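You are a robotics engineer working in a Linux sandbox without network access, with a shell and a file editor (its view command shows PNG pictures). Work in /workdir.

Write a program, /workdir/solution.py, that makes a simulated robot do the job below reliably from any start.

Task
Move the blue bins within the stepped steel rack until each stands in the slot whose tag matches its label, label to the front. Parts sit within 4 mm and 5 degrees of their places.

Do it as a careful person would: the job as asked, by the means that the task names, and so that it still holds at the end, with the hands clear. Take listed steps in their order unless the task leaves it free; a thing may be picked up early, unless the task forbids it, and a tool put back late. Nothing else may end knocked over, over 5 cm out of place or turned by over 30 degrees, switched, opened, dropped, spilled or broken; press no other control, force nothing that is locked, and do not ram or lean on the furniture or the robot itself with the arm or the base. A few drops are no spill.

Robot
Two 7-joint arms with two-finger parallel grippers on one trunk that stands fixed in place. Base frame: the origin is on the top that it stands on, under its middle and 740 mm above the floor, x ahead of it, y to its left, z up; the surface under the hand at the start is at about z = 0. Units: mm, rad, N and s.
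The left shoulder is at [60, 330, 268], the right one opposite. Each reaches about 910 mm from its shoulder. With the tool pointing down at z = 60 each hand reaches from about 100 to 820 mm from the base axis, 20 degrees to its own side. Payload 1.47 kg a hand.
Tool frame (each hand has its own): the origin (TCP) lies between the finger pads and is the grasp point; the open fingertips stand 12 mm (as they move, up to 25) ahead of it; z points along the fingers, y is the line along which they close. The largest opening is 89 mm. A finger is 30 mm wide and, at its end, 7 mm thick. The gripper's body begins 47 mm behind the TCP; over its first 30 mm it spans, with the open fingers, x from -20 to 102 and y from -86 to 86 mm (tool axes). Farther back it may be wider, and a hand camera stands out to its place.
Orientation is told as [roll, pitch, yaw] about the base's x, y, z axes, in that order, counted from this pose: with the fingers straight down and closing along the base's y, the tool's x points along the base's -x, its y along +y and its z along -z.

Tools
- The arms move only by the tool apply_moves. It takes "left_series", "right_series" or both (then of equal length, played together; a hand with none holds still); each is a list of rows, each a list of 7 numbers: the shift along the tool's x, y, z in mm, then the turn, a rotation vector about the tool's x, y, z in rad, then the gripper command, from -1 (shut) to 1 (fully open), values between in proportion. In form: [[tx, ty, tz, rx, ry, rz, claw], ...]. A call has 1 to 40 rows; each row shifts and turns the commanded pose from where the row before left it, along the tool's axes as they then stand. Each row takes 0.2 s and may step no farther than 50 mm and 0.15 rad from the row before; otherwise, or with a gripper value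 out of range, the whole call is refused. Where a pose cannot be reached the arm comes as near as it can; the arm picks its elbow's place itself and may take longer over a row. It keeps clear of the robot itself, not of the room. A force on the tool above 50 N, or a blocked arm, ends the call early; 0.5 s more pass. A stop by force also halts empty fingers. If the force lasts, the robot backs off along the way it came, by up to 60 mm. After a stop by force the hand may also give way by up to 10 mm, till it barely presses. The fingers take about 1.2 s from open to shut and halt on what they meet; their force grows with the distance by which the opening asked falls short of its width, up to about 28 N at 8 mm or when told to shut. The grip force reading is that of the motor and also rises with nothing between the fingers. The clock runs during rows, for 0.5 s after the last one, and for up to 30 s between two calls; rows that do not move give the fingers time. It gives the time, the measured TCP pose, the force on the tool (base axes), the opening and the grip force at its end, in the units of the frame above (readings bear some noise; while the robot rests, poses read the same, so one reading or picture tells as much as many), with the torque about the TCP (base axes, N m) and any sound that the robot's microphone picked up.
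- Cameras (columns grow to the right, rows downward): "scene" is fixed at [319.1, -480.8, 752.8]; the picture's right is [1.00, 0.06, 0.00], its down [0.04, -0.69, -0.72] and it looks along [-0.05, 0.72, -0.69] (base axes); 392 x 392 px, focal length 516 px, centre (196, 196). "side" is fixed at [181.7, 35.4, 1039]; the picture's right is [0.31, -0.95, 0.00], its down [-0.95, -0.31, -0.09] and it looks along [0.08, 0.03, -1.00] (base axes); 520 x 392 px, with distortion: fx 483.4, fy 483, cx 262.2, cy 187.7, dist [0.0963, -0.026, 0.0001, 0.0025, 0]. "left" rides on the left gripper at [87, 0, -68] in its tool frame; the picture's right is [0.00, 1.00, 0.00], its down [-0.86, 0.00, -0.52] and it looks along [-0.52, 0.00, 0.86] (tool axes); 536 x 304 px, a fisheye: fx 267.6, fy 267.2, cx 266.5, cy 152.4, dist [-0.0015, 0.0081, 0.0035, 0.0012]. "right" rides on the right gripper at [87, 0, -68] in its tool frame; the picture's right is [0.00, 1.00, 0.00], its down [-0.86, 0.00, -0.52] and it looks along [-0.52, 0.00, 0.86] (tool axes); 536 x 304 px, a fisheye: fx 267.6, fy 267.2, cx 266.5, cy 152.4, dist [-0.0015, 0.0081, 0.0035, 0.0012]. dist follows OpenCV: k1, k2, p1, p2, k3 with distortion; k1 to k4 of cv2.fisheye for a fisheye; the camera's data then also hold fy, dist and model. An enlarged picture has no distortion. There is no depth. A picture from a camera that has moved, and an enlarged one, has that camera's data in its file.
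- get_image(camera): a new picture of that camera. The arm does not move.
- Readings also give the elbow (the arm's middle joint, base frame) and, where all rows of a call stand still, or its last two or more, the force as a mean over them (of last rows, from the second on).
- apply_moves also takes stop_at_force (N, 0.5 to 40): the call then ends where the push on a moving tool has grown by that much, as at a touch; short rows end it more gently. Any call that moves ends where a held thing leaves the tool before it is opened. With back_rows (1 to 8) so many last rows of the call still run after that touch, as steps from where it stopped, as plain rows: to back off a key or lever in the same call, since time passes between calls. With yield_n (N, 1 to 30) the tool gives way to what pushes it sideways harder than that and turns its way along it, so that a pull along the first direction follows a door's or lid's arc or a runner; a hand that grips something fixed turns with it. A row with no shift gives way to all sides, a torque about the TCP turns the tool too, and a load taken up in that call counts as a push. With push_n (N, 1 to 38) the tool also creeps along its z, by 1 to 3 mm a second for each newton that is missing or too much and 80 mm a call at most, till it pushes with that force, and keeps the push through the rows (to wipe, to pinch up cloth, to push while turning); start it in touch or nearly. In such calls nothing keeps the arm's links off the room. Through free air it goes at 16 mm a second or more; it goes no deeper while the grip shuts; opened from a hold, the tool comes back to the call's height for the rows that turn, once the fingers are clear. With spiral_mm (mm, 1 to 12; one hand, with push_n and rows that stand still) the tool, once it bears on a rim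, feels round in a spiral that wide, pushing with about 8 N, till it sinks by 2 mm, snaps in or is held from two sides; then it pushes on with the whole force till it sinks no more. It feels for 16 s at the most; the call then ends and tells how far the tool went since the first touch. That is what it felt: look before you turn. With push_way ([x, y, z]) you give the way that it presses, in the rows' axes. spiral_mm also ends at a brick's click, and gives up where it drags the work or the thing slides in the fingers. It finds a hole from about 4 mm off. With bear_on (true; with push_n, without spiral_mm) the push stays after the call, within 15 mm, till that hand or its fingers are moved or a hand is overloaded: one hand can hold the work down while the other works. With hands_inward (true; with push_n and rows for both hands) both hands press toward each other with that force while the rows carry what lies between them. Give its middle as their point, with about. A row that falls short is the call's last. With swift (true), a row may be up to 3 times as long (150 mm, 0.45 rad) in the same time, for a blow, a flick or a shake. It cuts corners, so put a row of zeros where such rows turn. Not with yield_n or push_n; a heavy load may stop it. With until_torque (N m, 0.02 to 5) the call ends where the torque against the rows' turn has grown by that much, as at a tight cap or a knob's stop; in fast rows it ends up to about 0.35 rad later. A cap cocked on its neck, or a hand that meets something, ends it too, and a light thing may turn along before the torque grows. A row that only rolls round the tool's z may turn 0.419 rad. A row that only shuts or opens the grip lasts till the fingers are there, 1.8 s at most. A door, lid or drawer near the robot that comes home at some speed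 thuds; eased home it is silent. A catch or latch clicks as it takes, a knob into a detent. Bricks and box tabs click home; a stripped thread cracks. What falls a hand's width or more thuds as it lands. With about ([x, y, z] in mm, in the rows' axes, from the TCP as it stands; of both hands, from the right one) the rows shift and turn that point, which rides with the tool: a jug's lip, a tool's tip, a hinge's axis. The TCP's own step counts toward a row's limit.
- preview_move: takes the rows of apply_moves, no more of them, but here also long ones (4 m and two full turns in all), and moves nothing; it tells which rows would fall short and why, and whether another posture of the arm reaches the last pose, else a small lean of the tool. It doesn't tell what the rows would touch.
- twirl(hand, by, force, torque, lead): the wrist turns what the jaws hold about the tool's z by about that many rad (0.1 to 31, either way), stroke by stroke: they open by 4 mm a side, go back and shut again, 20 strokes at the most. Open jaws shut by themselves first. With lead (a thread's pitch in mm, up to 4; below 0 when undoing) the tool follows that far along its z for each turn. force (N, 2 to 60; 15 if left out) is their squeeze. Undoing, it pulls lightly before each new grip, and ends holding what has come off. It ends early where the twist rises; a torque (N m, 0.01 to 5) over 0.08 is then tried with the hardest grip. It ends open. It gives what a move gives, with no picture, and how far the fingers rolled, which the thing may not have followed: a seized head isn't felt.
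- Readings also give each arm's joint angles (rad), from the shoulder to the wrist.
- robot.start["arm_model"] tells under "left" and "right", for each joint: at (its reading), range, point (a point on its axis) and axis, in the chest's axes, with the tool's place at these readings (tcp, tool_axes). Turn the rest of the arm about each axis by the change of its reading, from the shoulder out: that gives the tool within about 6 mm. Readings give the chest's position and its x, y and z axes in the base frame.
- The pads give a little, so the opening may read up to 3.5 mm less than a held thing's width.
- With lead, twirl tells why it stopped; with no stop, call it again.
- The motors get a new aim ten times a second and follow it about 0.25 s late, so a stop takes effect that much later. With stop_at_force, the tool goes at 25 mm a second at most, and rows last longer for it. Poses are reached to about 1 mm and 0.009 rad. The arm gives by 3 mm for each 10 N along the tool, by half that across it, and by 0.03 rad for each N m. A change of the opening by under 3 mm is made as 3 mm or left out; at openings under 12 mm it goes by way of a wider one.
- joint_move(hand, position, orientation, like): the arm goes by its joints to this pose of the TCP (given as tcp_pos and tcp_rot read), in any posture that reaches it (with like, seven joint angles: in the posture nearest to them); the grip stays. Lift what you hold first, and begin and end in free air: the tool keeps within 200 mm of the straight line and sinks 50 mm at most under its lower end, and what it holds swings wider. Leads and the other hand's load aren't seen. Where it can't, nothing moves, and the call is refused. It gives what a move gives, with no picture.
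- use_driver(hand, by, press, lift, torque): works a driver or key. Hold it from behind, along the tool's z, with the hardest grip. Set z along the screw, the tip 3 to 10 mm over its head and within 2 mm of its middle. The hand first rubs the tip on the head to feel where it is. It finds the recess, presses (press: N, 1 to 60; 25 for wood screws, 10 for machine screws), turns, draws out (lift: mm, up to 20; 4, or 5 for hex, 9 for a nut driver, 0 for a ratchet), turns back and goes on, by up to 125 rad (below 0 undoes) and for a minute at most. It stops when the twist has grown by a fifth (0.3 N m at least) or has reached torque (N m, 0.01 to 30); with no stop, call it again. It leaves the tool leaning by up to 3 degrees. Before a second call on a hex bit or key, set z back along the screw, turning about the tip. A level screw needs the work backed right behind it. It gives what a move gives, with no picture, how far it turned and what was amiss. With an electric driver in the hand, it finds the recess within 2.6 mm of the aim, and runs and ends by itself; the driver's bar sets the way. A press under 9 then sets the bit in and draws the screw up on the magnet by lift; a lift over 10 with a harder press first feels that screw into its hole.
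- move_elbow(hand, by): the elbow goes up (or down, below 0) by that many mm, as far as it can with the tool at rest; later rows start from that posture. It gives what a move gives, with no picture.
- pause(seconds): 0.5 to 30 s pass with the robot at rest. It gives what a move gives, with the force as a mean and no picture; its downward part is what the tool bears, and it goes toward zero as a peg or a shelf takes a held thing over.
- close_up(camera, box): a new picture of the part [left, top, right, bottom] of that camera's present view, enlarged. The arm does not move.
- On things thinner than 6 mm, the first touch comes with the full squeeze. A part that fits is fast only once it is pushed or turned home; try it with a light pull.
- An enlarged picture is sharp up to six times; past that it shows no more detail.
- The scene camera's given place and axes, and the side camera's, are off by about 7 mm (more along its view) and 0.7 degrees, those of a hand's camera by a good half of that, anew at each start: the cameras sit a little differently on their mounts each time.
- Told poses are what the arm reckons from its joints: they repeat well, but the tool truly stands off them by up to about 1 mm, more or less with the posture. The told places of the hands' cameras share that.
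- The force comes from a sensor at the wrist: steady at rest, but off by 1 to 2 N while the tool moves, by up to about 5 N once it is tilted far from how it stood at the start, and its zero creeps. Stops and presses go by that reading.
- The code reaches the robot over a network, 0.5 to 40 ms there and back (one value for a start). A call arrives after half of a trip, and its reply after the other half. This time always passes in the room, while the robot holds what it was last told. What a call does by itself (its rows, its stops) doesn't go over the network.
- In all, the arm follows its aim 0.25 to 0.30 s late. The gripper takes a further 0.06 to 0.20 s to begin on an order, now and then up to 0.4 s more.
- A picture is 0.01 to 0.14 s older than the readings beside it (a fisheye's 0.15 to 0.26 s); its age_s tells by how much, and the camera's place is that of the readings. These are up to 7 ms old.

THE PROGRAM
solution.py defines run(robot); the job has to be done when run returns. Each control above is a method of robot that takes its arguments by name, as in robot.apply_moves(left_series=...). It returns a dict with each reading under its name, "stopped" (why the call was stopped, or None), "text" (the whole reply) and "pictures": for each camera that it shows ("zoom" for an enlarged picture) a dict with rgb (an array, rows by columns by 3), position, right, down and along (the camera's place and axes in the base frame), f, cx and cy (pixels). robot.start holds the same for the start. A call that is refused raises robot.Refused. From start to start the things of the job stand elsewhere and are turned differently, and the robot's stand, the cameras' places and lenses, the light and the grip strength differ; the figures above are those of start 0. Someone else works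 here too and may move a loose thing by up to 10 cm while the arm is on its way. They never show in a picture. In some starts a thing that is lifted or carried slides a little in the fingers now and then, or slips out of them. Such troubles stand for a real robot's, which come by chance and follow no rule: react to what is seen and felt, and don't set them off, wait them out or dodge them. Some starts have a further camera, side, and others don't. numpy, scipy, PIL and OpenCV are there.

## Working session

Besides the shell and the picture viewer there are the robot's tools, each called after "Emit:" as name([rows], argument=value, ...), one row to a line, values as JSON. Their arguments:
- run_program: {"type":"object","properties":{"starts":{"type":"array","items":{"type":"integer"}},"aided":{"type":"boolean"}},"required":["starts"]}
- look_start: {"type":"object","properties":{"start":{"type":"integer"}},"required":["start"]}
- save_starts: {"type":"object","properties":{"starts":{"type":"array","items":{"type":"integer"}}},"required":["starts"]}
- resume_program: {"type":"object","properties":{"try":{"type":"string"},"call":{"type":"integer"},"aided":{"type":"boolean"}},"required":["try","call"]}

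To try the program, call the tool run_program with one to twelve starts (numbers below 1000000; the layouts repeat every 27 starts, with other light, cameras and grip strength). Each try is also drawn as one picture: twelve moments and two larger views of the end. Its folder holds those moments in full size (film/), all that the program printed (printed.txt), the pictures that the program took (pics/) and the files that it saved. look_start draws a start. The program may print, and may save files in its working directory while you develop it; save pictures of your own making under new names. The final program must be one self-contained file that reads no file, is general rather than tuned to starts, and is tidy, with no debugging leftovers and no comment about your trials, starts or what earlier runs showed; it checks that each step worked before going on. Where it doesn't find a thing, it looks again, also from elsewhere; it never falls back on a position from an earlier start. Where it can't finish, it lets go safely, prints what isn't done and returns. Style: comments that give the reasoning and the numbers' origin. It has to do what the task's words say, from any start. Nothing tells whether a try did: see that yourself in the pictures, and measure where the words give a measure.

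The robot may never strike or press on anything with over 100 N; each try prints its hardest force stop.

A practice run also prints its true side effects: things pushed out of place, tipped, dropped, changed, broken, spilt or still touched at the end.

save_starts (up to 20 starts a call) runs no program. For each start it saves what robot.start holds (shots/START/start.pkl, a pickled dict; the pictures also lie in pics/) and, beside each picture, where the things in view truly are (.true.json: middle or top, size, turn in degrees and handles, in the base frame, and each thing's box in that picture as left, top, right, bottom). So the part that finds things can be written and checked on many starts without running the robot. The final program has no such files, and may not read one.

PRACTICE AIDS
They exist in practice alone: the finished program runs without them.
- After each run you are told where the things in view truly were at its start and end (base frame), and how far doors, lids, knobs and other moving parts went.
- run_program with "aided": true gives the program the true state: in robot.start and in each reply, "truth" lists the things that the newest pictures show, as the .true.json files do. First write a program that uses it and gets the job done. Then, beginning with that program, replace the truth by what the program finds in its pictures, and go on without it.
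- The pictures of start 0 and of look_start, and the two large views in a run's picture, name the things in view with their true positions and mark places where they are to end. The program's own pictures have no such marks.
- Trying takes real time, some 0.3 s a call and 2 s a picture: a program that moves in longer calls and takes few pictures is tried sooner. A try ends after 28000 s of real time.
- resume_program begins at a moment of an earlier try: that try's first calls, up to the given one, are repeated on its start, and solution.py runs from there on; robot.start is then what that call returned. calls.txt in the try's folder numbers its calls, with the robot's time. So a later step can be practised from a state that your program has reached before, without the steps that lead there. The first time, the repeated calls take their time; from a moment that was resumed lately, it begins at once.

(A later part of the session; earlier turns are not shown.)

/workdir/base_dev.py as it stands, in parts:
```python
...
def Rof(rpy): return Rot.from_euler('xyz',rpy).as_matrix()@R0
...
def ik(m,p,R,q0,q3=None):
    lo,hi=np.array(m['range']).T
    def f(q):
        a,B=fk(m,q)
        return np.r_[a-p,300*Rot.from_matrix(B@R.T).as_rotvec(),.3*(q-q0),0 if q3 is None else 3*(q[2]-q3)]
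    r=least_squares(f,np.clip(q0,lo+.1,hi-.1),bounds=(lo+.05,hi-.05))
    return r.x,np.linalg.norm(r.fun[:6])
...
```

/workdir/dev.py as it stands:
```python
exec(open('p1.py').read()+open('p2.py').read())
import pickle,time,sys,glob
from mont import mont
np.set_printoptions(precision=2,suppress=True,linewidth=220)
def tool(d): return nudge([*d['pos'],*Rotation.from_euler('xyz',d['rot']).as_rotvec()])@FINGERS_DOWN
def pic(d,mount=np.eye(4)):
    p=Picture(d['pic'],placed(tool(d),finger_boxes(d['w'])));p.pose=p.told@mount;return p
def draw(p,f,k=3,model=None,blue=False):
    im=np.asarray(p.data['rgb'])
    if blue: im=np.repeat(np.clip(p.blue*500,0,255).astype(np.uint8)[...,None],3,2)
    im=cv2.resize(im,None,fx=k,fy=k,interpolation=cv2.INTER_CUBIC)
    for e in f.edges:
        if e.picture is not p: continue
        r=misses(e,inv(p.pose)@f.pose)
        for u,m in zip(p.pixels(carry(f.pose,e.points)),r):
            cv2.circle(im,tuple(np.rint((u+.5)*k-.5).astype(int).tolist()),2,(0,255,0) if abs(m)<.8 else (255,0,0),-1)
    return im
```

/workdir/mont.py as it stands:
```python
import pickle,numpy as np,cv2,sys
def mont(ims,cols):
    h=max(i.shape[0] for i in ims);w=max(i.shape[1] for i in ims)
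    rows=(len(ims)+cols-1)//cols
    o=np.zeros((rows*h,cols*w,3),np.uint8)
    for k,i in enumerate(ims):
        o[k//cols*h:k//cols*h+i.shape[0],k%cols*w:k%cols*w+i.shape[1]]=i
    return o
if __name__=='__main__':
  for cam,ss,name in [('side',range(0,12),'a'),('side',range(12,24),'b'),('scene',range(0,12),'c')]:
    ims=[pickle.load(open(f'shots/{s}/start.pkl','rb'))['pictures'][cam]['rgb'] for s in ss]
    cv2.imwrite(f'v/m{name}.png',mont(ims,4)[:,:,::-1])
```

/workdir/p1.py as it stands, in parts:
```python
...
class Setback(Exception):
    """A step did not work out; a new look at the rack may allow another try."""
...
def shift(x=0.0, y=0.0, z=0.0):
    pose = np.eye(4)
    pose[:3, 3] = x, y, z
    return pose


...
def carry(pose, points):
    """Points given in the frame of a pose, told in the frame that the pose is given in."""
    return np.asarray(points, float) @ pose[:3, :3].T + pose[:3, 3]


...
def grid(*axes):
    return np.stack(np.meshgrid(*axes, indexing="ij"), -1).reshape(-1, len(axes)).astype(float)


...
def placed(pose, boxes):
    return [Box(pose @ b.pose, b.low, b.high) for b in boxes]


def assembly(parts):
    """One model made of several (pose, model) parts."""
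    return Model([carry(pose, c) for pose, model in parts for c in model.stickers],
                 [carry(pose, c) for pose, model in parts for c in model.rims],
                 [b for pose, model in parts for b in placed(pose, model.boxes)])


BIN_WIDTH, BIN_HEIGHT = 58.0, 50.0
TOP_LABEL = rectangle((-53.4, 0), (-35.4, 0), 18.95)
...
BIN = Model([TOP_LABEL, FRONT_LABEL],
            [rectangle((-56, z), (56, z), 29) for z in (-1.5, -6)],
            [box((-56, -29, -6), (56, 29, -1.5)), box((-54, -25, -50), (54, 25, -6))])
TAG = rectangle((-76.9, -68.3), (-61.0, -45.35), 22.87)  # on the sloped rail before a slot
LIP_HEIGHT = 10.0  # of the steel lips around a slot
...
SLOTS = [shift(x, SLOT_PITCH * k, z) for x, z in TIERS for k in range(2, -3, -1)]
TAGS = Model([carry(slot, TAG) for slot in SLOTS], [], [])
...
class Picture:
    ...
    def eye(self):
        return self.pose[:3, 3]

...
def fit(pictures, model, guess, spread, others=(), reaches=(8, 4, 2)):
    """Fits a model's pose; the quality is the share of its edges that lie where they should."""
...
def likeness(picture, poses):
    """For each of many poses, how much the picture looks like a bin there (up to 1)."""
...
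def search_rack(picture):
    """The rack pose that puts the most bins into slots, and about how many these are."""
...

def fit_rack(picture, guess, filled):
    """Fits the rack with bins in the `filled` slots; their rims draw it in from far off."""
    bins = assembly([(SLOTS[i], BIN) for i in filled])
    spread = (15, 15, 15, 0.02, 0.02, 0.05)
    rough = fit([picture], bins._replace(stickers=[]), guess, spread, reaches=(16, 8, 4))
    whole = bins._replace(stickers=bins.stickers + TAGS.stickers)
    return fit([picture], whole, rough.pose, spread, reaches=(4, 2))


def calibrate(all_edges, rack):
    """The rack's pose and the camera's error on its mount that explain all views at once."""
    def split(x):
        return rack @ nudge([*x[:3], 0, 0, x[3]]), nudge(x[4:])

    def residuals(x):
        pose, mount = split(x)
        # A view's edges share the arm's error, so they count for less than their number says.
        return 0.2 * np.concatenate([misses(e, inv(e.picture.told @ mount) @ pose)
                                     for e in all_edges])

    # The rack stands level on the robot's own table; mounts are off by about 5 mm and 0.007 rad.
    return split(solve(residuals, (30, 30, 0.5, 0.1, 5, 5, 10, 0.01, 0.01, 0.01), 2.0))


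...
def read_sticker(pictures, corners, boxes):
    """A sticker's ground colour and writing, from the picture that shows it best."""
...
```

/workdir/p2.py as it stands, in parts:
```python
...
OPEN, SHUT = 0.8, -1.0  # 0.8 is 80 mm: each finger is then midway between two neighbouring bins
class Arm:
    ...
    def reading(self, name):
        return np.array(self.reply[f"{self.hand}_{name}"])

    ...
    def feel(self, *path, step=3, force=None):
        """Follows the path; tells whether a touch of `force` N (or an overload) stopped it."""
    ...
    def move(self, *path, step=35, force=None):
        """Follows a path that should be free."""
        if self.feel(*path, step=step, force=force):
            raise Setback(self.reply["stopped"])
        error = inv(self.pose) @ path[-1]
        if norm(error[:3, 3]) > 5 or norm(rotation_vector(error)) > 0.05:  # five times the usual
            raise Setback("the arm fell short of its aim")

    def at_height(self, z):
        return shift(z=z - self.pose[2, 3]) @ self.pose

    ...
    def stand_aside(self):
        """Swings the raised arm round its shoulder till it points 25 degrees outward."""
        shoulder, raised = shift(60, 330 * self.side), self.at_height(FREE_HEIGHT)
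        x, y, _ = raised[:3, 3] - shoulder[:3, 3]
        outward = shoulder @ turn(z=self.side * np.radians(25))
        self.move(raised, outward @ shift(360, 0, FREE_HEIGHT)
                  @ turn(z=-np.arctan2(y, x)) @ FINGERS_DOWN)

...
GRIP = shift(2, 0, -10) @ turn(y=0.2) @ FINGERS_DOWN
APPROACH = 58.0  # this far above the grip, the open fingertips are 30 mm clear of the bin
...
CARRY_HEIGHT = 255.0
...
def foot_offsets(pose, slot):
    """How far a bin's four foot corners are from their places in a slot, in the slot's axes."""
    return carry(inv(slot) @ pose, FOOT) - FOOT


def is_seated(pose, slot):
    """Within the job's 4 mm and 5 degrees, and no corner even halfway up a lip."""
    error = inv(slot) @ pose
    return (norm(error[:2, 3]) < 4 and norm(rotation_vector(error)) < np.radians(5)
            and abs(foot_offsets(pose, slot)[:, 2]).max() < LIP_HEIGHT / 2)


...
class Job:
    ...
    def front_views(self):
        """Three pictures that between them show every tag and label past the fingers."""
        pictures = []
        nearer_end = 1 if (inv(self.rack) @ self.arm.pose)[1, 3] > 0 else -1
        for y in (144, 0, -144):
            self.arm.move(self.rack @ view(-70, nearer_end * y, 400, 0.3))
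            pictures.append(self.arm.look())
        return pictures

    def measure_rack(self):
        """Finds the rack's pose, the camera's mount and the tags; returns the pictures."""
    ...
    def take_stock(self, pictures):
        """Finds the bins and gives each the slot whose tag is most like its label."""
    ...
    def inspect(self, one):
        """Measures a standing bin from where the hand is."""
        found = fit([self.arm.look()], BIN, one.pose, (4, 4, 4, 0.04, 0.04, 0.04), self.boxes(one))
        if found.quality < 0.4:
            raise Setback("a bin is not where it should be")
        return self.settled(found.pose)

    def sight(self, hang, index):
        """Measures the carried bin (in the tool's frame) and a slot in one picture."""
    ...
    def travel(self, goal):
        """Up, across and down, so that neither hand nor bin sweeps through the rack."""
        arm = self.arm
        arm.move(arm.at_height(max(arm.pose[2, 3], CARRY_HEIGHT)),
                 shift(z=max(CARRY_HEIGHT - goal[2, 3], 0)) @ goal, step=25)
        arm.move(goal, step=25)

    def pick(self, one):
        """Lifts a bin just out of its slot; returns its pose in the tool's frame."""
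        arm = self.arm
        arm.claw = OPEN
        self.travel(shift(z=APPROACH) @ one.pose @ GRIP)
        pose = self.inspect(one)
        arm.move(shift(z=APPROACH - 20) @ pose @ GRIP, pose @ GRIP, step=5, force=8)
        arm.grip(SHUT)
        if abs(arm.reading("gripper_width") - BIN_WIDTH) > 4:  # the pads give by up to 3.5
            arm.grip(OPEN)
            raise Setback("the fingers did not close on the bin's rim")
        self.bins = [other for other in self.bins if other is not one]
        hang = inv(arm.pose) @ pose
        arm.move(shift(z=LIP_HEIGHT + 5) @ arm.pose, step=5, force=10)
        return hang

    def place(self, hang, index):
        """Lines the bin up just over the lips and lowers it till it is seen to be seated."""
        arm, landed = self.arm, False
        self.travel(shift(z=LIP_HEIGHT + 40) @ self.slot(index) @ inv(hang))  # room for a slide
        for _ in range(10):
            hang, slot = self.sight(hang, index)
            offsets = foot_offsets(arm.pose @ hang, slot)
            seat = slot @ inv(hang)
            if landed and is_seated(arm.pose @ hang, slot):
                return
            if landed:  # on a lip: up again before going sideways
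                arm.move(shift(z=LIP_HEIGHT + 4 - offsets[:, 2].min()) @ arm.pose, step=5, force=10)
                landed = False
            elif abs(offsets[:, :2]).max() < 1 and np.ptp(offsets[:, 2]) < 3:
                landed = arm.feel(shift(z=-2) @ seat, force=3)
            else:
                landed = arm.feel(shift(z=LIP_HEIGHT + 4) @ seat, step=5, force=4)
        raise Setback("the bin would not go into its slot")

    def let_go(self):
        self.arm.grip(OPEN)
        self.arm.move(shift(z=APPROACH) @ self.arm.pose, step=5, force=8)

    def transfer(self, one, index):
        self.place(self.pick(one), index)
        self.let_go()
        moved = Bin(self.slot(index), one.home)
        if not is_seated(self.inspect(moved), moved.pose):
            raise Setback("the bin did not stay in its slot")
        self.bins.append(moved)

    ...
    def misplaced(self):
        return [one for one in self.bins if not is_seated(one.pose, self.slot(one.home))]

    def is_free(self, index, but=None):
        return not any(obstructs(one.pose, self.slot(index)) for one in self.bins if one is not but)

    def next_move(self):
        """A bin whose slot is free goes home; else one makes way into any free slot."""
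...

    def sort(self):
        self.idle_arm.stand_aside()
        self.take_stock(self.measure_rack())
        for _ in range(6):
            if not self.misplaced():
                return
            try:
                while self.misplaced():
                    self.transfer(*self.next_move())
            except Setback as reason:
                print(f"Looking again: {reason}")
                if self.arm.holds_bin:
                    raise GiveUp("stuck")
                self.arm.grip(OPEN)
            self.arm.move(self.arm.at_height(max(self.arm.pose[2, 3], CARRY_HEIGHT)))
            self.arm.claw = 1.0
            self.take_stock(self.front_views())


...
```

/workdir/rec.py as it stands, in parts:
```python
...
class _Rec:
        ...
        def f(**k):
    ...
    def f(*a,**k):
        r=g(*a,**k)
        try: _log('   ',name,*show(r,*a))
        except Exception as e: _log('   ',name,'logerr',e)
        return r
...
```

View /workdir/v/a.png

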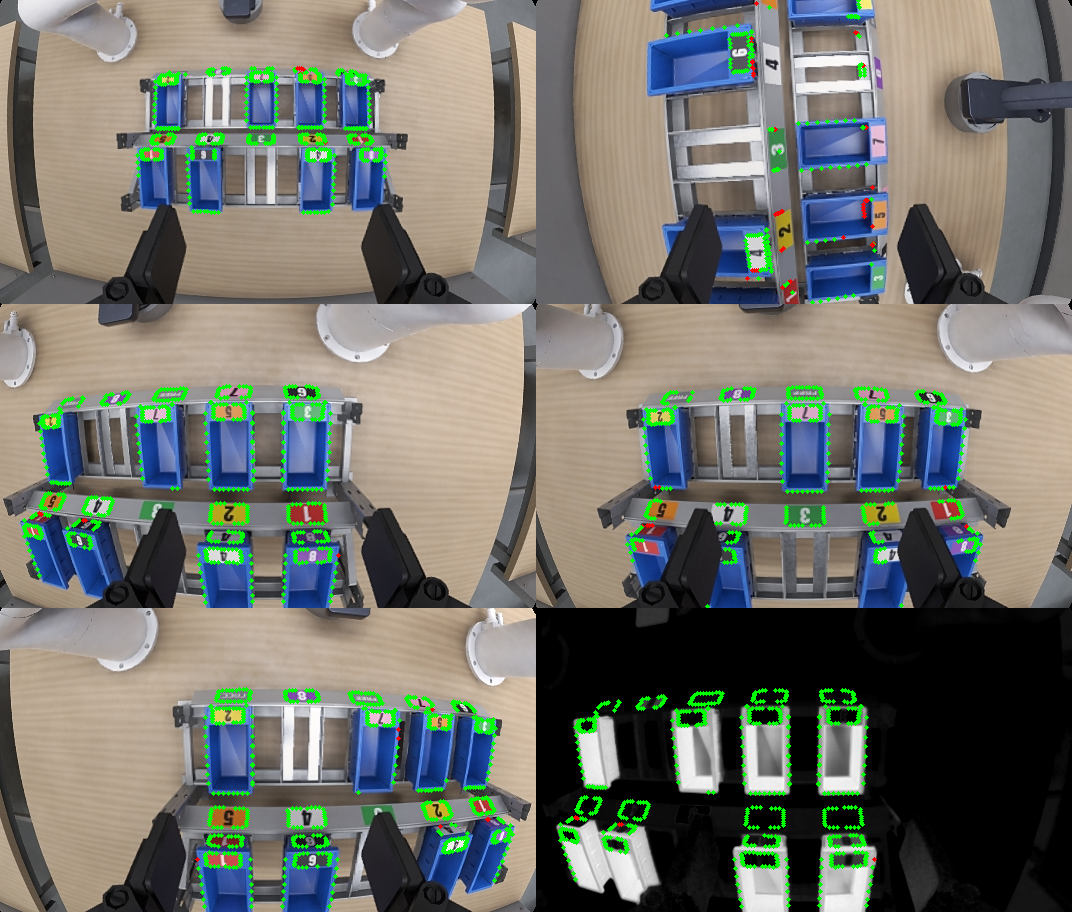

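View /workdir/v/b.png

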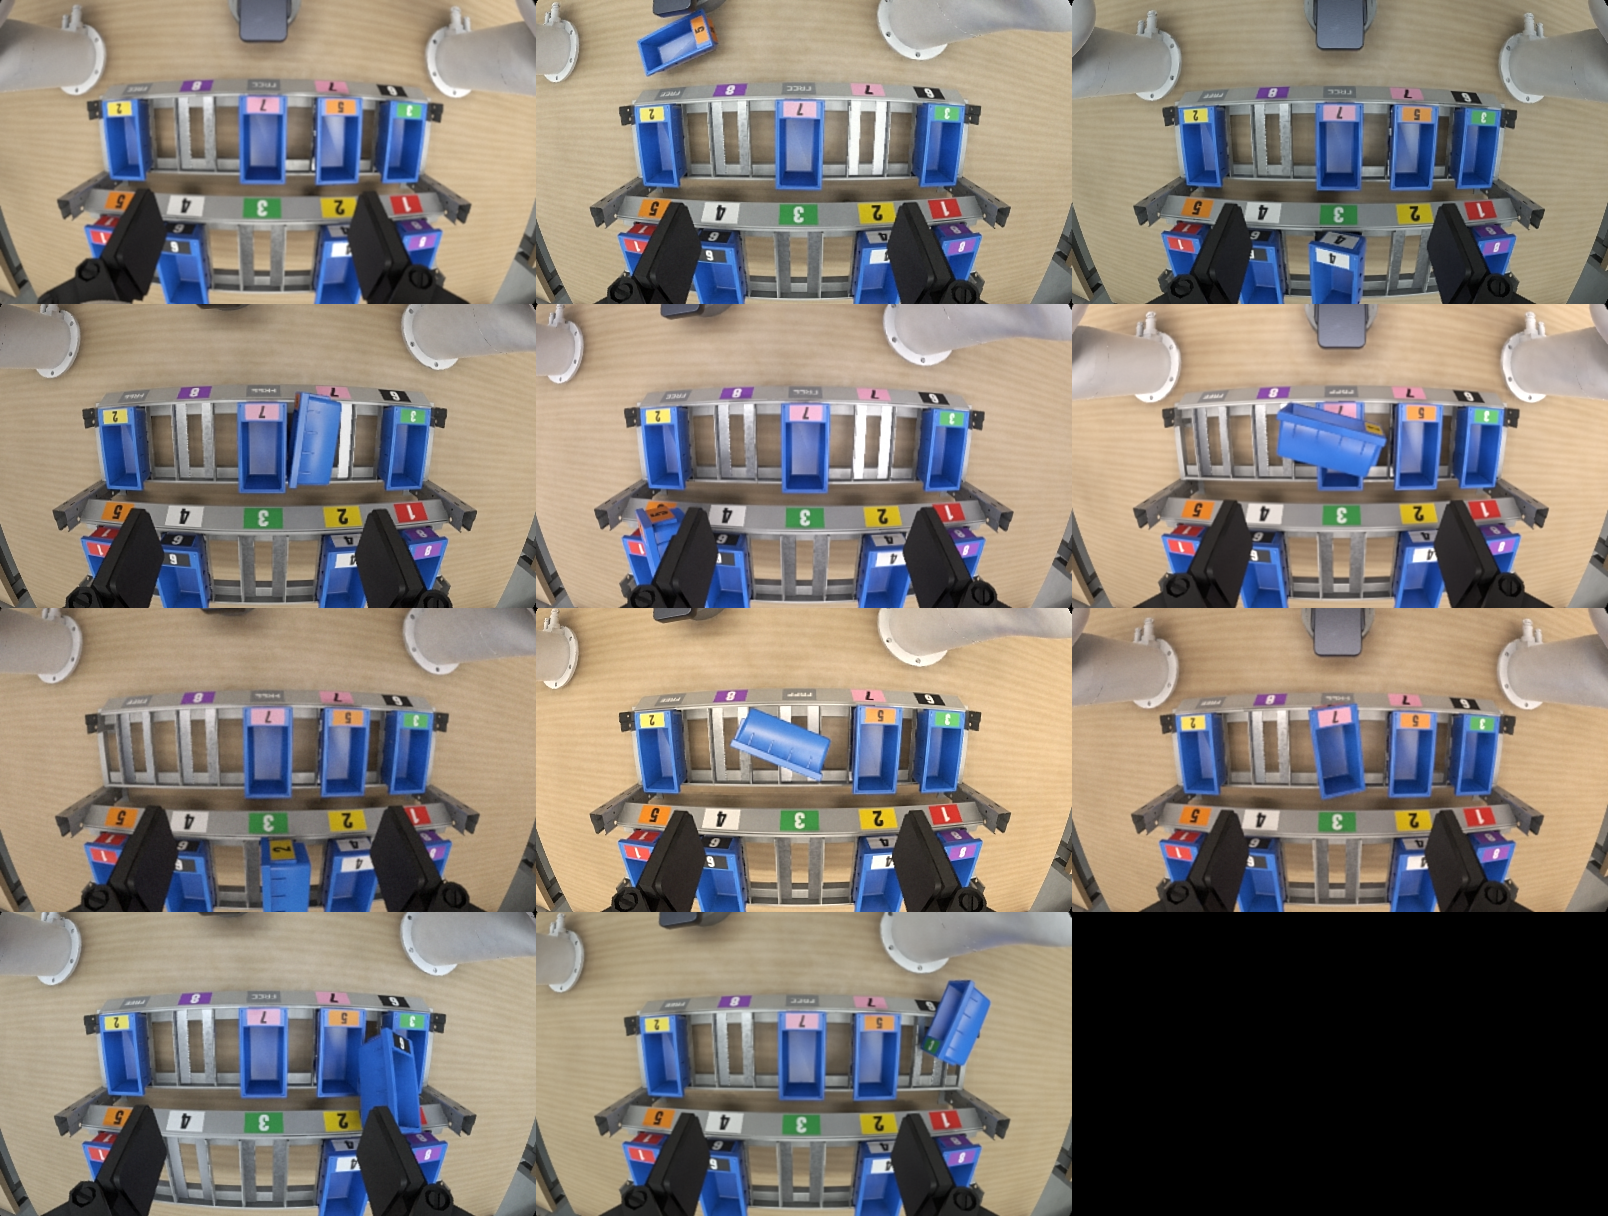

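```bash
cd /workdir && python - <<'E'
s=open('p1.py').read()
old=s[s.index('def fit_rack'):s.index('def calibrate')]
new='''def fit_rack(picture, guess, filled):
    """Fits the rack with bins in the `filled` slots, from a guess up to 20 mm off."""
    guesses = np.array([shift(x, y) @ guess for x, y in grid(*[range(-21, 22, 3)] * 2)])
    guess = guesses[sum(likeness(picture, guesses @ SLOTS[i]) for i in filled).argmax()]
    bins = assembly([(SLOTS[i], BIN) for i in filled])
    spread = (15, 15, 15, 0.01, 0.01, 0.05)
    rough = fit([picture], bins._replace(stickers=[]), guess, spread, reaches=(10, 6, 4))
    whole = bins._replace(stickers=bins.stickers + TAGS.stickers)
    return fit([picture], whole, rough.pose, spread, reaches=(4, 2))


'''
open('p1.py','w').write(s.replace(old,new))

s=open('p2.py').read()
old=s[s.index('    def pick(self'):s.index('    def let_go')]
new='''    def pick(self, one):
        """Lifts a bin just out of its slot; returns its pose in the tool's frame."""
        arm = self.arm
        arm.claw = OPEN
        self.travel(shift(z=APPROACH) @ one.pose @ GRIP)
        pose = self.inspect(one)
        for higher in (0, 3):  # if it will not lift, the fingertips have pinched the lips too
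            grip = shift(z=higher) @ pose @ GRIP
            arm.move(shift(z=APPROACH - 20) @ grip, grip, step=5, force=8)
            arm.grip(SHUT)
            hang = inv(arm.pose) @ pose
            if abs(arm.reading("gripper_width") - BIN_WIDTH) < 4:  # the pads give by up to 3.5
                if not arm.feel(shift(z=LIP_HEIGHT + 5) @ arm.pose, step=5, force=10):
                    self.bins = [other for other in self.bins if other is not one]
                    return hang
            arm.grip(OPEN)
        raise Setback("a bin could not be lifted")

    def line_up(self, hang, index, aside):
        """Brings the bin level over the lips; returns its hang and the pose to lower it to."""
        for _ in range(4):
            hang, slot = self.sight(hang, index)
            aim = slot @ shift(*aside)
            offsets = foot_offsets(self.arm.pose @ hang, aim)
            if abs(offsets[:, :2]).max() < 1 and np.ptp(offsets[:, 2]) < 3:
                break
            if self.arm.feel(shift(z=LIP_HEIGHT + 4) @ aim @ inv(hang), step=5, force=4):
                break
        return hang, aim

    def place(self, hang, index):
        """Lowers the bin into a slot, again and a little aside until it is seen to be seated."""
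        arm = self.arm
        self.travel(shift(z=LIP_HEIGHT + 40) @ self.slot(index) @ inv(hang))  # room for a slide
        for aside in ((0, 0), (0, 0), (-2, 0), (2, 0), (0, -1.5), (0, 1.5)):
            hang, aim = self.line_up(hang, index, aside)
            arm.feel(shift(z=-3) @ aim @ inv(hang), force=3)
            hang, slot = self.sight(hang, index)
            if is_seated(arm.pose @ hang, slot):
                return
            lowest = foot_offsets(arm.pose @ hang, slot)[:, 2].min()
            arm.move(shift(z=max(LIP_HEIGHT - lowest, 0) + 4) @ arm.pose, step=5, force=10)
        raise Setback("a bin would not go into its slot")

'''
s=s.replace(old,new)
old=s[s.index('    def sort(self'):]
new='''    def withdraw(self):
        """Sets a bin that is still held down in the nearest free slot, and lifts the hand."""
        arm = self.arm
        if arm.holds_bin:
            free = [self.slot(i) @ GRIP for i in range(len(SLOTS)) if self.is_free(i)]
            goal = min(free, key=lambda pose: norm((pose - arm.pose)[:2, 3]), default=arm.pose)
            if norm((goal - arm.pose)[:2, 3]) > 10:
                arm.feel(arm.at_height(CARRY_HEIGHT), shift(z=CARRY_HEIGHT - goal[2, 3]) @ goal,
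                         step=5, force=8)
            arm.feel(arm.at_height(goal[2, 3] - 3), force=3)
        arm.grip(OPEN)
        arm.feel(arm.at_height(max(arm.pose[2, 3], CARRY_HEIGHT)), step=5, force=15)

    def sort(self):
        self.idle_arm.stand_aside()
        for _ in range(8):
            try:
                self.take_stock(self.front_views() if self.tags else self.measure_rack())
                if not self.misplaced():
                    return
                while self.misplaced():
                    self.transfer(*self.next_move())
                self.arm.move(self.arm.at_height(CARRY_HEIGHT))
            except Setback as reason:
                print(f"Looking again: {reason}")
                self.withdraw()


def run(robot):
    job = Job(robot)
    job.sort()
    print(len(job.bins), len(job.misplaced()))
'''
s=s.replace(old,new)
s=s.replace('''        pictures = []
        nearer_end''','''        pictures, self.arm.claw = [], 1.0
        nearer_end''')
open('p2.py','w').write(s)
E
cat > t6.py <<'E'
from dev import *
from multiprocessing import Pool
home={0:7,1:9,2:1,4:6,5:3,6:8,8:0,9:5}
def one(f):
    D=pickle.load(open(f,'rb'));P=[pic(d) for d in D[:5]]
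    rack,sc=search_rack(P[0]);lk=likeness(P[0],rack@np.array(SLOTS));filled=np.flatnonzero(lk>.3)
    F=[fit_rack(p,rack,filled) for p in P]
    rack,mount=calibrate([f.edges[0] for f in F],rack)
    for p in P:p.pose=p.told@mount
    true=min(([242,150,0],[192,0,0],[242,50,0]),key=lambda t:norm(rack[:3,3]-t))
    bx=[b for i in home for b in placed(rack@SLOTS[i],BIN.boxes)]
    tags=[tuple(read_sticker(P,carry(rack@s,TAG),bx)) for s in SLOTS]
    labs=[tuple(read_sticker(P[2:],carry(rack@SLOTS[i],TOP_LABEL),bx)) for i in home]
    return [len(filled),*[f.quality for f in F],*(rack[:3,3]-true)],tags,labs
if __name__=='__main__':
    R=Pool(2).map(one,sorted(glob.glob('runs/009*/D.pkl')+glob.glob('runs/010*/D.pkl')))
    E=np.array([r[0] for r in R]);print(E.min(0),E.max(0),E.mean(0),sep='\n');pickle.dump([r[1:] for r in R],open('v/prints.pkl','wb'))
E
OMP_NUM_THREADS=1 OPENBLAS_NUM_THREADS=1 python t6.py; cat p1.py p2.py rec.py > solution.py && python -c "import solution"
```

```text
[ 5.    0.64  0.66  0.73  0.74  0.73 -1.66 -0.83  0.01]
[8.   0.77 0.79 0.81 0.83 0.84 1.16 1.13 0.11]
[ 7.83  0.73  0.75  0.78  0.79  0.79 -0.1   0.2   0.05]
```

Emit:
run_program(starts=[200,201,202,203,204,205,206,207,208,209,210,211])

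```text
start 200: the program ran to its end; ended at 229 s after 133 calls; force stops 0; side effects: none; picture: runs/011_start200/film.png
truly, at the start (base frame, mm): numbered bin middle [388.0, -142.0, 143.0], turned -90.0 degrees; numbered bin middle [242.0, -142.0, 60.0], turned -90.0 degrees; numbered bin middle [242.0, 242.0, 60.0], turned -90.0 degrees; numbered bin middle [388.0, 146.0, 143.0], turned -90.0 degrees; numbered bin middle [242.0, 146.0, 60.0], turned -90.0 degrees; numbered bin middle [388.0, -46.0, 143.0], turned -90.0 degrees; numbered bin middle [242.0, 50.0, 60.0], turned -90.0 degrees; numbered bin middle [388.0, 242.0, 143.0], turned -90.0 degrees
truly, at the end (base frame, mm): numbered bin middle [389.0, 241.0, 143.0], turned -90.0 degrees; numbered bin middle [389.0, 145.0, 143.0], turned -90.0 degrees; numbered bin middle [389.0, 51.0, 143.0], turned -90.0 degrees; numbered bin middle [388.0, -46.0, 143.0], turned -90.0 degrees; numbered bin middle [389.0, -142.0, 143.0], turned -90.0 degrees; numbered bin middle [243.0, 242.0, 60.0], turned -90.0 degrees; numbered bin middle [243.0, 146.0, 60.0], turned -90.0 degrees; numbered bin middle [243.0, -45.0, 60.0], turned -90.0 degrees
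8 0

start 201: the program ran to its end; ended at 241 s after 133 calls; force stops 0; side effects: none; picture: runs/011_start201/film.png
truly, at the start (base frame, mm): numbered bin middle [388.0, -42.0, 143.0], turned -90.0 degrees; numbered bin middle [242.0, -42.0, 60.0], turned -90.0 degrees; numbered bin middle [242.0, 342.0, 60.0], turned -90.0 degrees; numbered bin middle [388.0, 246.0, 143.0], turned -90.0 degrees; numbered bin middle [242.0, 246.0, 60.0], turned -90.0 degrees; numbered bin middle [388.0, 54.0, 143.0], turned -90.0 degrees; numbered bin middle [242.0, 150.0, 60.0], turned -90.0 degrees; numbered bin middle [388.0, 342.0, 143.0], turned -90.0 degrees
truly, at the end (base frame, mm): numbered bin middle [389.0, 342.0, 143.0], turned -90.0 degrees; numbered bin middle [389.0, 246.0, 143.0], turned -90.0 degrees; numbered bin middle [388.0, 150.0, 143.0], turned -90.0 degrees; numbered bin middle [389.0, 54.0, 143.0], turned -90.0 degrees; numbered bin middle [389.0, -42.0, 143.0], turned -90.0 degrees; numbered bin middle [242.0, 342.0, 60.0], turned -90.0 degrees; numbered bin middle [244.0, 246.0, 60.0], turned -90.0 degrees; numbered bin middle [243.0, 54.0, 60.0], turned -90.0 degrees
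8 0

start 202: the program ran to its end; ended at 236 s after 141 calls; force stops 0; side effects: none; picture: runs/011_start202/film.png
truly, at the start (base frame, mm): numbered bin middle [338.0, -192.0, 143.0], turned -90.0 degrees; numbered bin middle [192.0, -192.0, 60.0], turned -90.0 degrees; numbered bin middle [192.0, 192.0, 60.0], turned -90.0 degrees; numbered bin middle [338.0, 96.0, 143.0], turned -90.0 degrees; numbered bin middle [192.0, 96.0, 60.0], turned -90.0 degrees; numbered bin middle [338.0, -96.0, 143.0], turned -90.0 degrees; numbered bin middle [192.0, 0.0, 60.0], turned -90.0 degrees; numbered bin middle [338.0, 192.0, 143.0], turned -90.0 degrees
truly, at the end (base frame, mm): numbered bin middle [339.0, 192.0, 143.0], turned -90.0 degrees; numbered bin middle [339.0, 96.0, 143.0], turned -90.0 degrees; numbered bin middle [339.0, -1.0, 143.0], turned -90.0 degrees; numbered bin middle [340.0, -97.0, 143.0], turned -90.0 degrees; numbered bin middle [339.0, -193.0, 143.0], turned -90.0 degrees; numbered bin middle [192.0, 191.0, 60.0], turned -90.0 degrees; numbered bin middle [193.0, 96.0, 60.0], turned -90.0 degrees; numbered bin middle [193.0, -97.0, 60.0], turned -90.0 degrees
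8 0

start 203: the program ran to its end; ended at 236 s after 141 calls; force stops 0; side effects: none; picture: runs/011_start203/film.png
truly, at the start (base frame, mm): numbered bin middle [388.0, -142.0, 143.0], turned -90.0 degrees; numbered bin middle [242.0, -142.0, 60.0], turned -90.0 degrees; numbered bin middle [242.0, 242.0, 60.0], turned -90.0 degrees; numbered bin middle [388.0, 146.0, 143.0], turned -90.0 degrees; numbered bin middle [242.0, 146.0, 60.0], turned -90.0 degrees; numbered bin middle [388.0, -46.0, 143.0], turned -90.0 degrees; numbered bin middle [242.0, 50.0, 60.0], turned -90.0 degrees; numbered bin middle [388.0, 242.0, 143.0], turned -90.0 degrees
truly, at the end (base frame, mm): numbered bin middle [389.0, 242.0, 143.0], turned -90.0 degrees; numbered bin middle [389.0, 146.0, 143.0], turned -90.0 degrees; numbered bin middle [388.0, 50.0, 143.0], turned -90.0 degrees; numbered bin middle [389.0, -46.0, 143.0], turned -90.0 degrees; numbered bin middle [388.0, -142.0, 143.0], turned -90.0 degrees; numbered bin middle [242.0, 241.0, 60.0], turned -90.0 degrees; numbered bin middle [243.0, 146.0, 60.0], turned -90.0 degrees; numbered bin middle [242.0, -46.0, 60.0], turned -90.0 degrees
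8 0

start 204: the program ran to its end; ended at 240 s after 143 calls; force stops 0; side effects: none; picture: runs/011_start204/film.png
truly, at the start (base frame, mm): numbered bin middle [388.0, -42.0, 143.0], turned -90.0 degrees; numbered bin middle [242.0, -42.0, 60.0], turned -90.0 degrees; numbered bin middle [242.0, 342.0, 60.0], turned -90.0 degrees; numbered bin middle [388.0, 246.0, 143.0], turned -90.0 degrees; numbered bin middle [242.0, 246.0, 60.0], turned -90.0 degrees; numbered bin middle [388.0, 54.0, 143.0], turned -90.0 degrees; numbered bin middle [242.0, 150.0, 60.0], turned -90.0 degrees; numbered bin middle [388.0, 342.0, 143.0], turned -90.0 degrees
truly, at the end (base frame, mm): numbered bin middle [389.0, 341.0, 143.0], turned -90.0 degrees; numbered bin middle [388.0, 246.0, 143.0], turned -90.0 degrees; numbered bin middle [388.0, 150.0, 143.0], turned -90.0 degrees; numbered bin middle [389.0, 53.0, 143.0], turned -90.0 degrees; numbered bin middle [388.0, -43.0, 143.0], turned -90.0 degrees; numbered bin middle [243.0, 342.0, 60.0], turned -90.0 degrees; numbered bin middle [242.0, 246.0, 60.0], turned -90.0 degrees; numbered bin middle [243.0, 54.0, 60.0], turned -90.0 degrees
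8 0

start 205: the program ran to its end; ended at 237 s after 135 calls; force stops 0; side effects: none; picture: runs/011_start205/film.png
truly, at the start (base frame, mm): numbered bin middle [338.0, -192.0, 143.0], turned -90.0 degrees; numbered bin middle [192.0, -192.0, 60.0], turned -90.0 degrees; numbered bin middle [192.0, 192.0, 60.0], turned -90.0 degrees; numbered bin middle [338.0, 96.0, 143.0], turned -90.0 degrees; numbered bin middle [192.0, 96.0, 60.0], turned -90.0 degrees; numbered bin middle [338.0, -96.0, 143.0], turned -90.0 degrees; numbered bin middle [192.0, 0.0, 60.0], turned -90.0 degrees; numbered bin middle [338.0, 192.0, 143.0], turned -90.0 degrees
truly, at the end (base frame, mm): numbered bin middle [340.0, 191.0, 143.0], turned -90.0 degrees; numbered bin middle [339.0, 96.0, 143.0], turned -90.0 degrees; numbered bin middle [338.0, 1.0, 143.0], turned -90.0 degrees; numbered bin middle [340.0, -96.0, 143.0], turned -90.0 degrees; numbered bin middle [338.0, -192.0, 143.0], turned -90.0 degrees; numbered bin middle [192.0, 192.0, 60.0], turned -90.0 degrees; numbered bin middle [193.0, 97.0, 60.0], turned -90.0 degrees; numbered bin middle [194.0, -96.0, 60.0], turned -90.0 degrees
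8 0

start 206: the program ran to its end; ended at 239 s after 150 calls; force stops 0; side effects: none; picture: runs/011_start206/film.png
truly, at the start (base frame, mm): numbered bin middle [388.0, -142.0, 143.0], turned -90.0 degrees; numbered bin middle [242.0, -142.0, 60.0], turned -90.0 degrees; numbered bin middle [242.0, 242.0, 60.0], turned -90.0 degrees; numbered bin middle [388.0, 146.0, 143.0], turned -90.0 degrees; numbered bin middle [242.0, 146.0, 60.0], turned -90.0 degrees; numbered bin middle [388.0, -46.0, 143.0], turned -90.0 degrees; numbered bin middle [242.0, 50.0, 60.0], turned -90.0 degrees; numbered bin middle [388.0, 242.0, 143.0], turned -90.0 degrees
truly, at the end (base frame, mm): numbered bin middle [389.0, 242.0, 143.0], turned -90.0 degrees; numbered bin middle [389.0, 145.0, 143.0], turned -90.0 degrees; numbered bin middle [388.0, 50.0, 143.0], turned -90.0 degrees; numbered bin middle [388.0, -47.0, 143.0], turned -90.0 degrees; numbered bin middle [388.0, -142.0, 143.0], turned -90.0 degrees; numbered bin middle [243.0, 241.0, 60.0], turned -90.0 degrees; numbered bin middle [243.0, 147.0, 60.0], turned -90.0 degrees; numbered bin middle [242.0, -45.0, 60.0], turned -90.0 degrees
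8 0

start 207: the program ran to its end; ended at 232 s after 143 calls; force stops 0; side effects: none; picture: runs/011_start207/film.png
truly, at the start (base frame, mm): numbered bin middle [338.0, -192.0, 143.0], turned -90.0 degrees; numbered bin middle [192.0, -192.0, 60.0], turned -90.0 degrees; numbered bin middle [192.0, 192.0, 60.0], turned -90.0 degrees; numbered bin middle [338.0, 96.0, 143.0], turned -90.0 degrees; numbered bin middle [192.0, 96.0, 60.0], turned -90.0 degrees; numbered bin middle [338.0, -96.0, 143.0], turned -90.0 degrees; numbered bin middle [192.0, 0.0, 60.0], turned -90.0 degrees; numbered bin middle [338.0, 192.0, 143.0], turned -90.0 degrees
truly, at the end (base frame, mm): numbered bin middle [338.0, 192.0, 143.0], turned -90.0 degrees; numbered bin middle [338.0, 96.0, 143.0], turned -90.0 degrees; numbered bin middle [339.0, 0.0, 143.0], turned -90.0 degrees; numbered bin middle [339.0, -97.0, 143.0], turned -90.0 degrees; numbered bin middle [338.0, -193.0, 143.0], turned -90.0 degrees; numbered bin middle [192.0, 192.0, 60.0], turned -90.0 degrees; numbered bin middle [192.0, 97.0, 60.0], turned -90.0 degrees; numbered bin middle [193.0, -96.0, 60.0], turned -90.0 degrees
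8 0

start 208: the program ran to its end; ended at 242 s after 137 calls; force stops 0; side effects: none; picture: runs/011_start208/film.png
truly, at the start (base frame, mm): numbered bin middle [388.0, -142.0, 143.0], turned -90.0 degrees; numbered bin middle [242.0, -142.0, 60.0], turned -90.0 degrees; numbered bin middle [242.0, 242.0, 60.0], turned -90.0 degrees; numbered bin middle [388.0, 146.0, 143.0], turned -90.0 degrees; numbered bin middle [242.0, 146.0, 60.0], turned -90.0 degrees; numbered bin middle [388.0, -46.0, 143.0], turned -90.0 degrees; numbered bin middle [242.0, 50.0, 60.0], turned -90.0 degrees; numbered bin middle [388.0, 242.0, 143.0], turned -90.0 degrees
truly, at the end (base frame, mm): numbered bin middle [389.0, 241.0, 143.0], turned -90.0 degrees; numbered bin middle [389.0, 146.0, 143.0], turned -90.0 degrees; numbered bin middle [389.0, 49.0, 143.0], turned -90.0 degrees; numbered bin middle [389.0, -46.0, 143.0], turned -90.0 degrees; numbered bin middle [388.0, -142.0, 143.0], turned -90.0 degrees; numbered bin middle [243.0, 242.0, 60.0], turned -90.0 degrees; numbered bin middle [243.0, 146.0, 60.0], turned -90.0 degrees; numbered bin middle [243.0, -46.0, 60.0], turned -90.0 degrees
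8 0

start 209: the program ran to its end; ended at 238 s after 137 calls; force stops 0; side effects: none; picture: runs/011_start209/film.png
truly, at the start (base frame, mm): numbered bin middle [338.0, -192.0, 143.0], turned -90.0 degrees; numbered bin middle [192.0, -192.0, 60.0], turned -90.0 degrees; numbered bin middle [192.0, 192.0, 60.0], turned -90.0 degrees; numbered bin middle [338.0, 96.0, 143.0], turned -90.0 degrees; numbered bin middle [192.0, 96.0, 60.0], turned -90.0 degrees; numbered bin middle [338.0, -96.0, 143.0], turned -90.0 degrees; numbered bin middle [192.0, 0.0, 60.0], turned -90.0 degrees; numbered bin middle [338.0, 192.0, 143.0], turned -90.0 degrees
truly, at the end (base frame, mm): numbered bin middle [338.0, 191.0, 143.0], turned -90.0 degrees; numbered bin middle [339.0, 95.0, 143.0], turned -90.0 degrees; numbered bin middle [338.0, -1.0, 143.0], turned -91.0 degrees; numbered bin middle [339.0, -96.0, 143.0], turned -90.0 degrees; numbered bin middle [338.0, -193.0, 143.0], turned -90.0 degrees; numbered bin middle [192.0, 190.0, 60.0], turned -90.0 degrees; numbered bin middle [192.0, 95.0, 60.0], turned -90.0 degrees; numbered bin middle [192.0, -96.0, 60.0], turned -90.0 degrees
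8 0

start 210: the program ran to its end; ended at 236 s after 141 calls; force stops 0; side effects: none; picture: runs/011_start210/film.png
truly, at the start (base frame, mm): numbered bin middle [388.0, -142.0, 143.0], turned -90.0 degrees; numbered bin middle [242.0, -142.0, 60.0], turned -90.0 degrees; numbered bin middle [242.0, 242.0, 60.0], turned -90.0 degrees; numbered bin middle [388.0, 146.0, 143.0], turned -90.0 degrees; numbered bin middle [242.0, 146.0, 60.0], turned -90.0 degrees; numbered bin middle [388.0, -46.0, 143.0], turned -90.0 degrees; numbered bin middle [242.0, 50.0, 60.0], turned -90.0 degrees; numbered bin middle [388.0, 242.0, 143.0], turned -90.0 degrees
truly, at the end (base frame, mm): numbered bin middle [390.0, 242.0, 143.0], turned -90.0 degrees; numbered bin middle [389.0, 146.0, 143.0], turned -90.0 degrees; numbered bin middle [388.0, 50.0, 143.0], turned -90.0 degrees; numbered bin middle [389.0, -46.0, 143.0], turned -90.0 degrees; numbered bin middle [389.0, -142.0, 143.0], turned -90.0 degrees; numbered bin middle [243.0, 242.0, 60.0], turned -90.0 degrees; numbered bin middle [243.0, 146.0, 60.0], turned -90.0 degrees; numbered bin middle [243.0, -45.0, 60.0], turned -90.0 degrees
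8 0

start 211: the program ran to its end; ended at 234 s after 139 calls; force stops 0; side effects: none; picture: runs/011_start211/film.png
truly, at the start (base frame, mm): numbered bin middle [338.0, -192.0, 143.0], turned -90.0 degrees; numbered bin middle [192.0, -192.0, 60.0], turned -90.0 degrees; numbered bin middle [192.0, 192.0, 60.0], turned -90.0 degrees; numbered bin middle [338.0, 96.0, 143.0], turned -90.0 degrees; numbered bin middle [192.0, 96.0, 60.0], turned -90.0 degrees; numbered bin middle [338.0, -96.0, 143.0], turned -90.0 degrees; numbered bin middle [192.0, 0.0, 60.0], turned -90.0 degrees; numbered bin middle [338.0, 192.0, 143.0], turned -90.0 degrees
truly, at the end (base frame, mm): numbered bin middle [339.0, 192.0, 143.0], turned -90.0 degrees; numbered bin middle [339.0, 96.0, 143.0], turned -90.0 degrees; numbered bin middle [339.0, 0.0, 143.0], turned -90.0 degrees; numbered bin middle [339.0, -96.0, 143.0], turned -90.0 degrees; numbered bin middle [338.0, -192.0, 143.0], turned -90.0 degrees; numbered bin middle [192.0, 192.0, 60.0], turned -90.0 degrees; numbered bin middle [192.0, 95.0, 60.0], turned -90.0 degrees; numbered bin middle [193.0, -96.0, 60.0], turned -90.0 degrees
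8 0
```

```bash
cd /workdir && cp p1.py p1_v1.py && cp p2.py p2_v1.py && python stat.py.txt 011 | cut -c1-175; cat > t7.py <<'E'
from dev import *
R=pickle.load(open('v/prints.pkl','rb'));home=[7,9,1,6,3,8,0,5]
def parts(l,t):
    a,b=l[0]-l[0].mean(),t[0]-t[0].mean()
    ncc=cv2.matchTemplate(t[1][6:-6],l[1][8:-8,1:-1],cv2.TM_CCOEFF_NORMED).max()
    return norm(a/(norm(a)+25)-b/(norm(b)+25)),abs((l[0]-t[0]).mean())/255,1-ncc,norm(a-b)/100
C=np.array([[[parts(l,tags[j]) for j in home] for l in labs] for tags,labs in R]);I=np.eye(8,dtype=bool)
print(C[:,I].max(0).T)
for w in ([0,1,1,1],[1,0,0,0],[0,0,1,0],[1,0,1,0],[1,.5,1,0],[1,.5,2,0],[2,1,1,0]):
    c=C@w;g=c[:,I];b=np.where(I,9,c).min(2);print(w,'good max %.2f bad min %.2f margin %.2f'%(g.max(),b.min(),(b-g).min()))
def ink(t):
    k=np.sum(t[1][:,3:-3]**2,1);return k[11:23].sum()/k.sum()
K=np.array([[ink(t) for t in tags] for tags,_ in R]);print(K.min(0),K.max(0))
E
python t7.py
```

```text
start200 hq 0.74 rq 0.74 match 0.45 marg 0.32 n 22232222 slides [(-6, -1), (-26, 6), (-6, 1)] q4 2.99 q7 -2.92 fin [0.7 1.4 0.8 0.4 0.6 0.2]
start201 hq 0.88 rq 0.73 match 0.48 marg 0.28 n 32222222 slides [] q4 3.01 q7 -3.04 fin [1.5 0.6 1.  0.4 0.2 0.3]
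start202 hq 0.88 rq 0.76 match 0.61 marg 0.30 n 22432323 slides [] q4 3.04 q7 -2.81 fin [1.1 1.1 0.9 0.2 0.2 0.3]
start203 hq 0.85 rq 0.71 match 0.37 marg 0.26 n 33323232 slides [] q4 2.99 q7 -2.92 fin [0.5 0.6 0.9 0.2 0.1 0.1]
start204 hq 0.86 rq 0.75 match 0.43 marg 0.24 n 32333233 slides [(-3, 0), (-3, -2), (-6, -2), (-8, 7)] q4 3.08 q7 -3.05 fin [1.1 0.7 1.  0.2 0.4 0.2]
start205 hq 0.93 rq 0.73 match 0.63 marg 0.32 n 32222322 slides [] q4 3.06 q7 -2.75 fin [1.6 1.2 0.8 0.2 0.3 0.1]
start206 hq 0.73 rq 0.71 match 0.54 marg 0.36 n 33352333 slides [(-4, 0), (-11, 5), (-10, 5)] q4 2.99 q7 -2.93 fin [1.1 0.8 1.2 0.2 0.4 0.3]
start207 hq 0.90 rq 0.71 match 0.59 marg 0.35 n 32333233 slides [] q4 3.04 q7 -2.80 fin [0.8 0.7 0.8 0.1 0.1 0.4]
start208 hq 0.83 rq 0.72 match 0.46 marg 0.14 n 23223232 slides [(-5, 0)] q4 2.99 q7 -2.93 fin [0.8 0.8 1.1 0.1 0.4 0.3]
start209 hq 0.90 rq 0.72 match 0.57 marg 0.32 n 22223233 slides [] q4 3.05 q7 -2.79 fin [0.7 1.4 0.6 0.6 0.1 0.4]
start210 hq 0.83 rq 0.73 match 0.52 marg 0.29 n 33223332 slides [(-12, -1), (-4, 0), (-12, 9)] q4 2.99 q7 -2.93 fin [1.6 1.  0.8 0.2 0.3 0.3]
start211 hq 0.91 rq 0.75 match 0.36 marg 0.36 n 22333232 slides [(-3, -1), (-9, -2), (-4, -1)] q4 3.04 q7 -2.81 fin [1.1 0.7 0.6 0.2 0.2 0.3]
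[[0.12 0.07 0.21 0.09 0.09 0.34 0.6  0.05]
 [0.28 0.27 0.21 0.24 0.22 0.29 0.18 0.23]
 [0.06 0.07 0.03 0.07 0.04 0.04 0.03 0.04]
 [0.13 0.34 0.21 0.49 0.15 0.17 0.22 0.23]]
[0, 1, 1, 1] good max 0.62 bad min 0.54 margin 0.19
[1, 0, 0, 0] good max 0.60 bad min 0.01 margin -0.16
[0, 0, 1, 0] good max 0.07 bad min 0.02 margin -0.01
[1, 0, 1, 0] good max 0.61 bad min 0.39 margin -0.02
[1, 0.5, 1, 0] good max 0.65 bad min 0.42 margin 0.03
[1, 0.5, 2, 0] good max 0.67 bad min 0.49 margin 0.04
[2, 1, 1, 0] good max 1.29 bad min 0.77 margin 0.06
[0.93 0.99 0.45 0.97 0.42 1.   0.99 0.99 0.99 0.99] [1.   1.   0.51 1.   0.52 1.   1.   1.   1.   1.  ]
```

```bash
cd /workdir && grep -n "sight" runs/011_start200/log.txt | sed -e 's/  */ /g' | grep -B1 -A1 -e "-2[0-9]\." | cut -c1-140; python - <<'E'
from base_dev import *
m=pickle.load(open('shots/0/start.pkl','rb'))['arm_model']['left']
for p,pt in [((361,175,500),.45),((311,25,500),.45),((242,342,75),.1),((388,342,158),.2),((388,342,255),.2),((192,192,75),.1)]:
    print(p)
    for q3 in (0,-.5,-1):
        q,e=ik(m,np.array(p),Rof([0,pt,0]),np.array([1,-.6,-.4,2.1,-.2,1.6,-2.4]),q3);print('   ',q,'%.1f'%e)
E
grep -E "joint|-3\.0[2-9]\]" runs/011_start204/log.txt | sed -e 's/  */ /g' | cut -c1-150 | head -5
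```

```text
84: sight rel [ 0.58 0.53 0.47 0.09 0.1 -0.15] hang [ 0.32 -0.17 -0.16 0.01 0.06 -0.14] slot [-0.34 0.14 -0.3 ]
100: sight rel [ 0.12 -0.25 25.24 -0.48 6.38 0.26] hang [ 0.5 0.23 -25.45 -0.34 6.32 0.32] slot [-0.09 0.16 -0.87]
104: sight rel [-0.14 -0.14 14.48 0.18 -0.03 0.32] hang [ 0.28 0.34 -25.56 -0.34 6.32 0.31] slot [-0. 0.15 -0.81]
108: sight rel [ 0.44 -0.4 0.66 0.25 -0.14 -0.18] hang [ 0.27 0.13 -25.7 -0.34 6.33 0.3 ] slot [-0.05 0.01 -0.64]
124: sight rel [-0.13 0.09 50.37 -0.05 -0.01 0.13] hang [-0.3 0.16 0.35 0.17 0.06 -0.01] slot [-0.68 0.23 -0.3 ]
(361, 175, 500)
    [ 0.35  0.08 -0.01  1.12  0.21  2.36 -2.69] 0.0
    [ 0.79  0.09 -0.5   1.12  0.24  2.37 -2.73] 0.0
    [ 1.19  0.14 -0.99  1.11  0.28  2.38 -2.8 ] 0.0
(311, 25, 500)
    [ 0.67  0.2  -0.01  0.99  0.36  2.28 -2.28] 0.0
    [ 1.04  0.23 -0.5   0.98  0.45  2.31 -2.36] 0.0
    [ 1.34  0.31 -0.99  0.96  0.59  2.37 -2.46] 0.0
(242, 342, 75)
    [ 0.24 -0.81 -0.43  3.11 -0.39  0.93 -2.93] 0.3
    [ 0.3  -0.83 -0.51  3.11 -0.46  0.95 -2.89] 0.0
    [ 0.69 -1.1  -0.99  3.06 -0.9   1.23 -2.55] 0.0
(388, 342, 158)
    [ 0.67 -0.29 -0.68  2.46 -0.19  1.12 -3.  ] 0.1
    [ 0.68 -0.29 -0.68  2.46 -0.2   1.12 -3.  ] 0.0
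    [ 1.02 -0.43 -1.    2.45 -0.36  1.17 -2.85] 0.0
(388, 342, 255)
    [ 0.56 -0.38 -0.51  2.26 -0.17  1.42 -3.  ] 0.1
    [ 0.56 -0.38 -0.51  2.26 -0.17  1.42 -3.  ] 0.0
    [ 1.23 -0.71 -0.99  2.23 -0.49  1.57 -2.66] 0.0
(192, 192, 75)
    [ 1.07 -0.8  -0.48  3.11 -0.35  0.88 -2.16] 0.4
    [ 1.09 -0.81 -0.51  3.11 -0.38  0.89 -2.15] 0.0
    [ 1.45 -1.05 -0.98  3.06 -0.84  1.11 -1.81] 0.0
3 11.7 joint l 0 [353.2, 189.7, 501.3] [-0.002, 0.45, 0.002] w 88.8 F [-0.1, -0.1, -0.2] q [-0.14 0.04 0.47 1.17 0.18 2.35 -2.7 ] 
66 121.7 apply l 3 [390.8, 343.2, 208.4] [0.002, 0.197, -0.003] w 57.6 F [0.2, 0.0, -0.8] q [ 0.58 -0.34 -0.56 2.36 -0.17 1.28 -3.02] 
68 124.3 apply l 8 4 [391.1, 341.8, 176.6] [-0.004, 0.227, -0.004] w 57.6 F [0.5, 0.0, -0.7] q [ 0.58 -0.27 -0.59 2.4 -0.15 1.2 -3.04] 
70 126.4 apply l 7 3 [392.0, 341.5, 163.6] [0.002, 0.232, -0.002] w 57.6 F [0.0, 0.2, 0.2] q [ 0.59 -0.24 -0.59 2.41 -0.14 1.16 -3.05] stopped in row 
72 127.8 apply l 1 [392.0, 341.4, 163.6] [0.002, 0.232, -0.002] w 79.6 F [0.1, 0.0, -0.4] q [ 0.59 -0.24 -0.59 2.41 -0.14 1.17 -3.05] 
```

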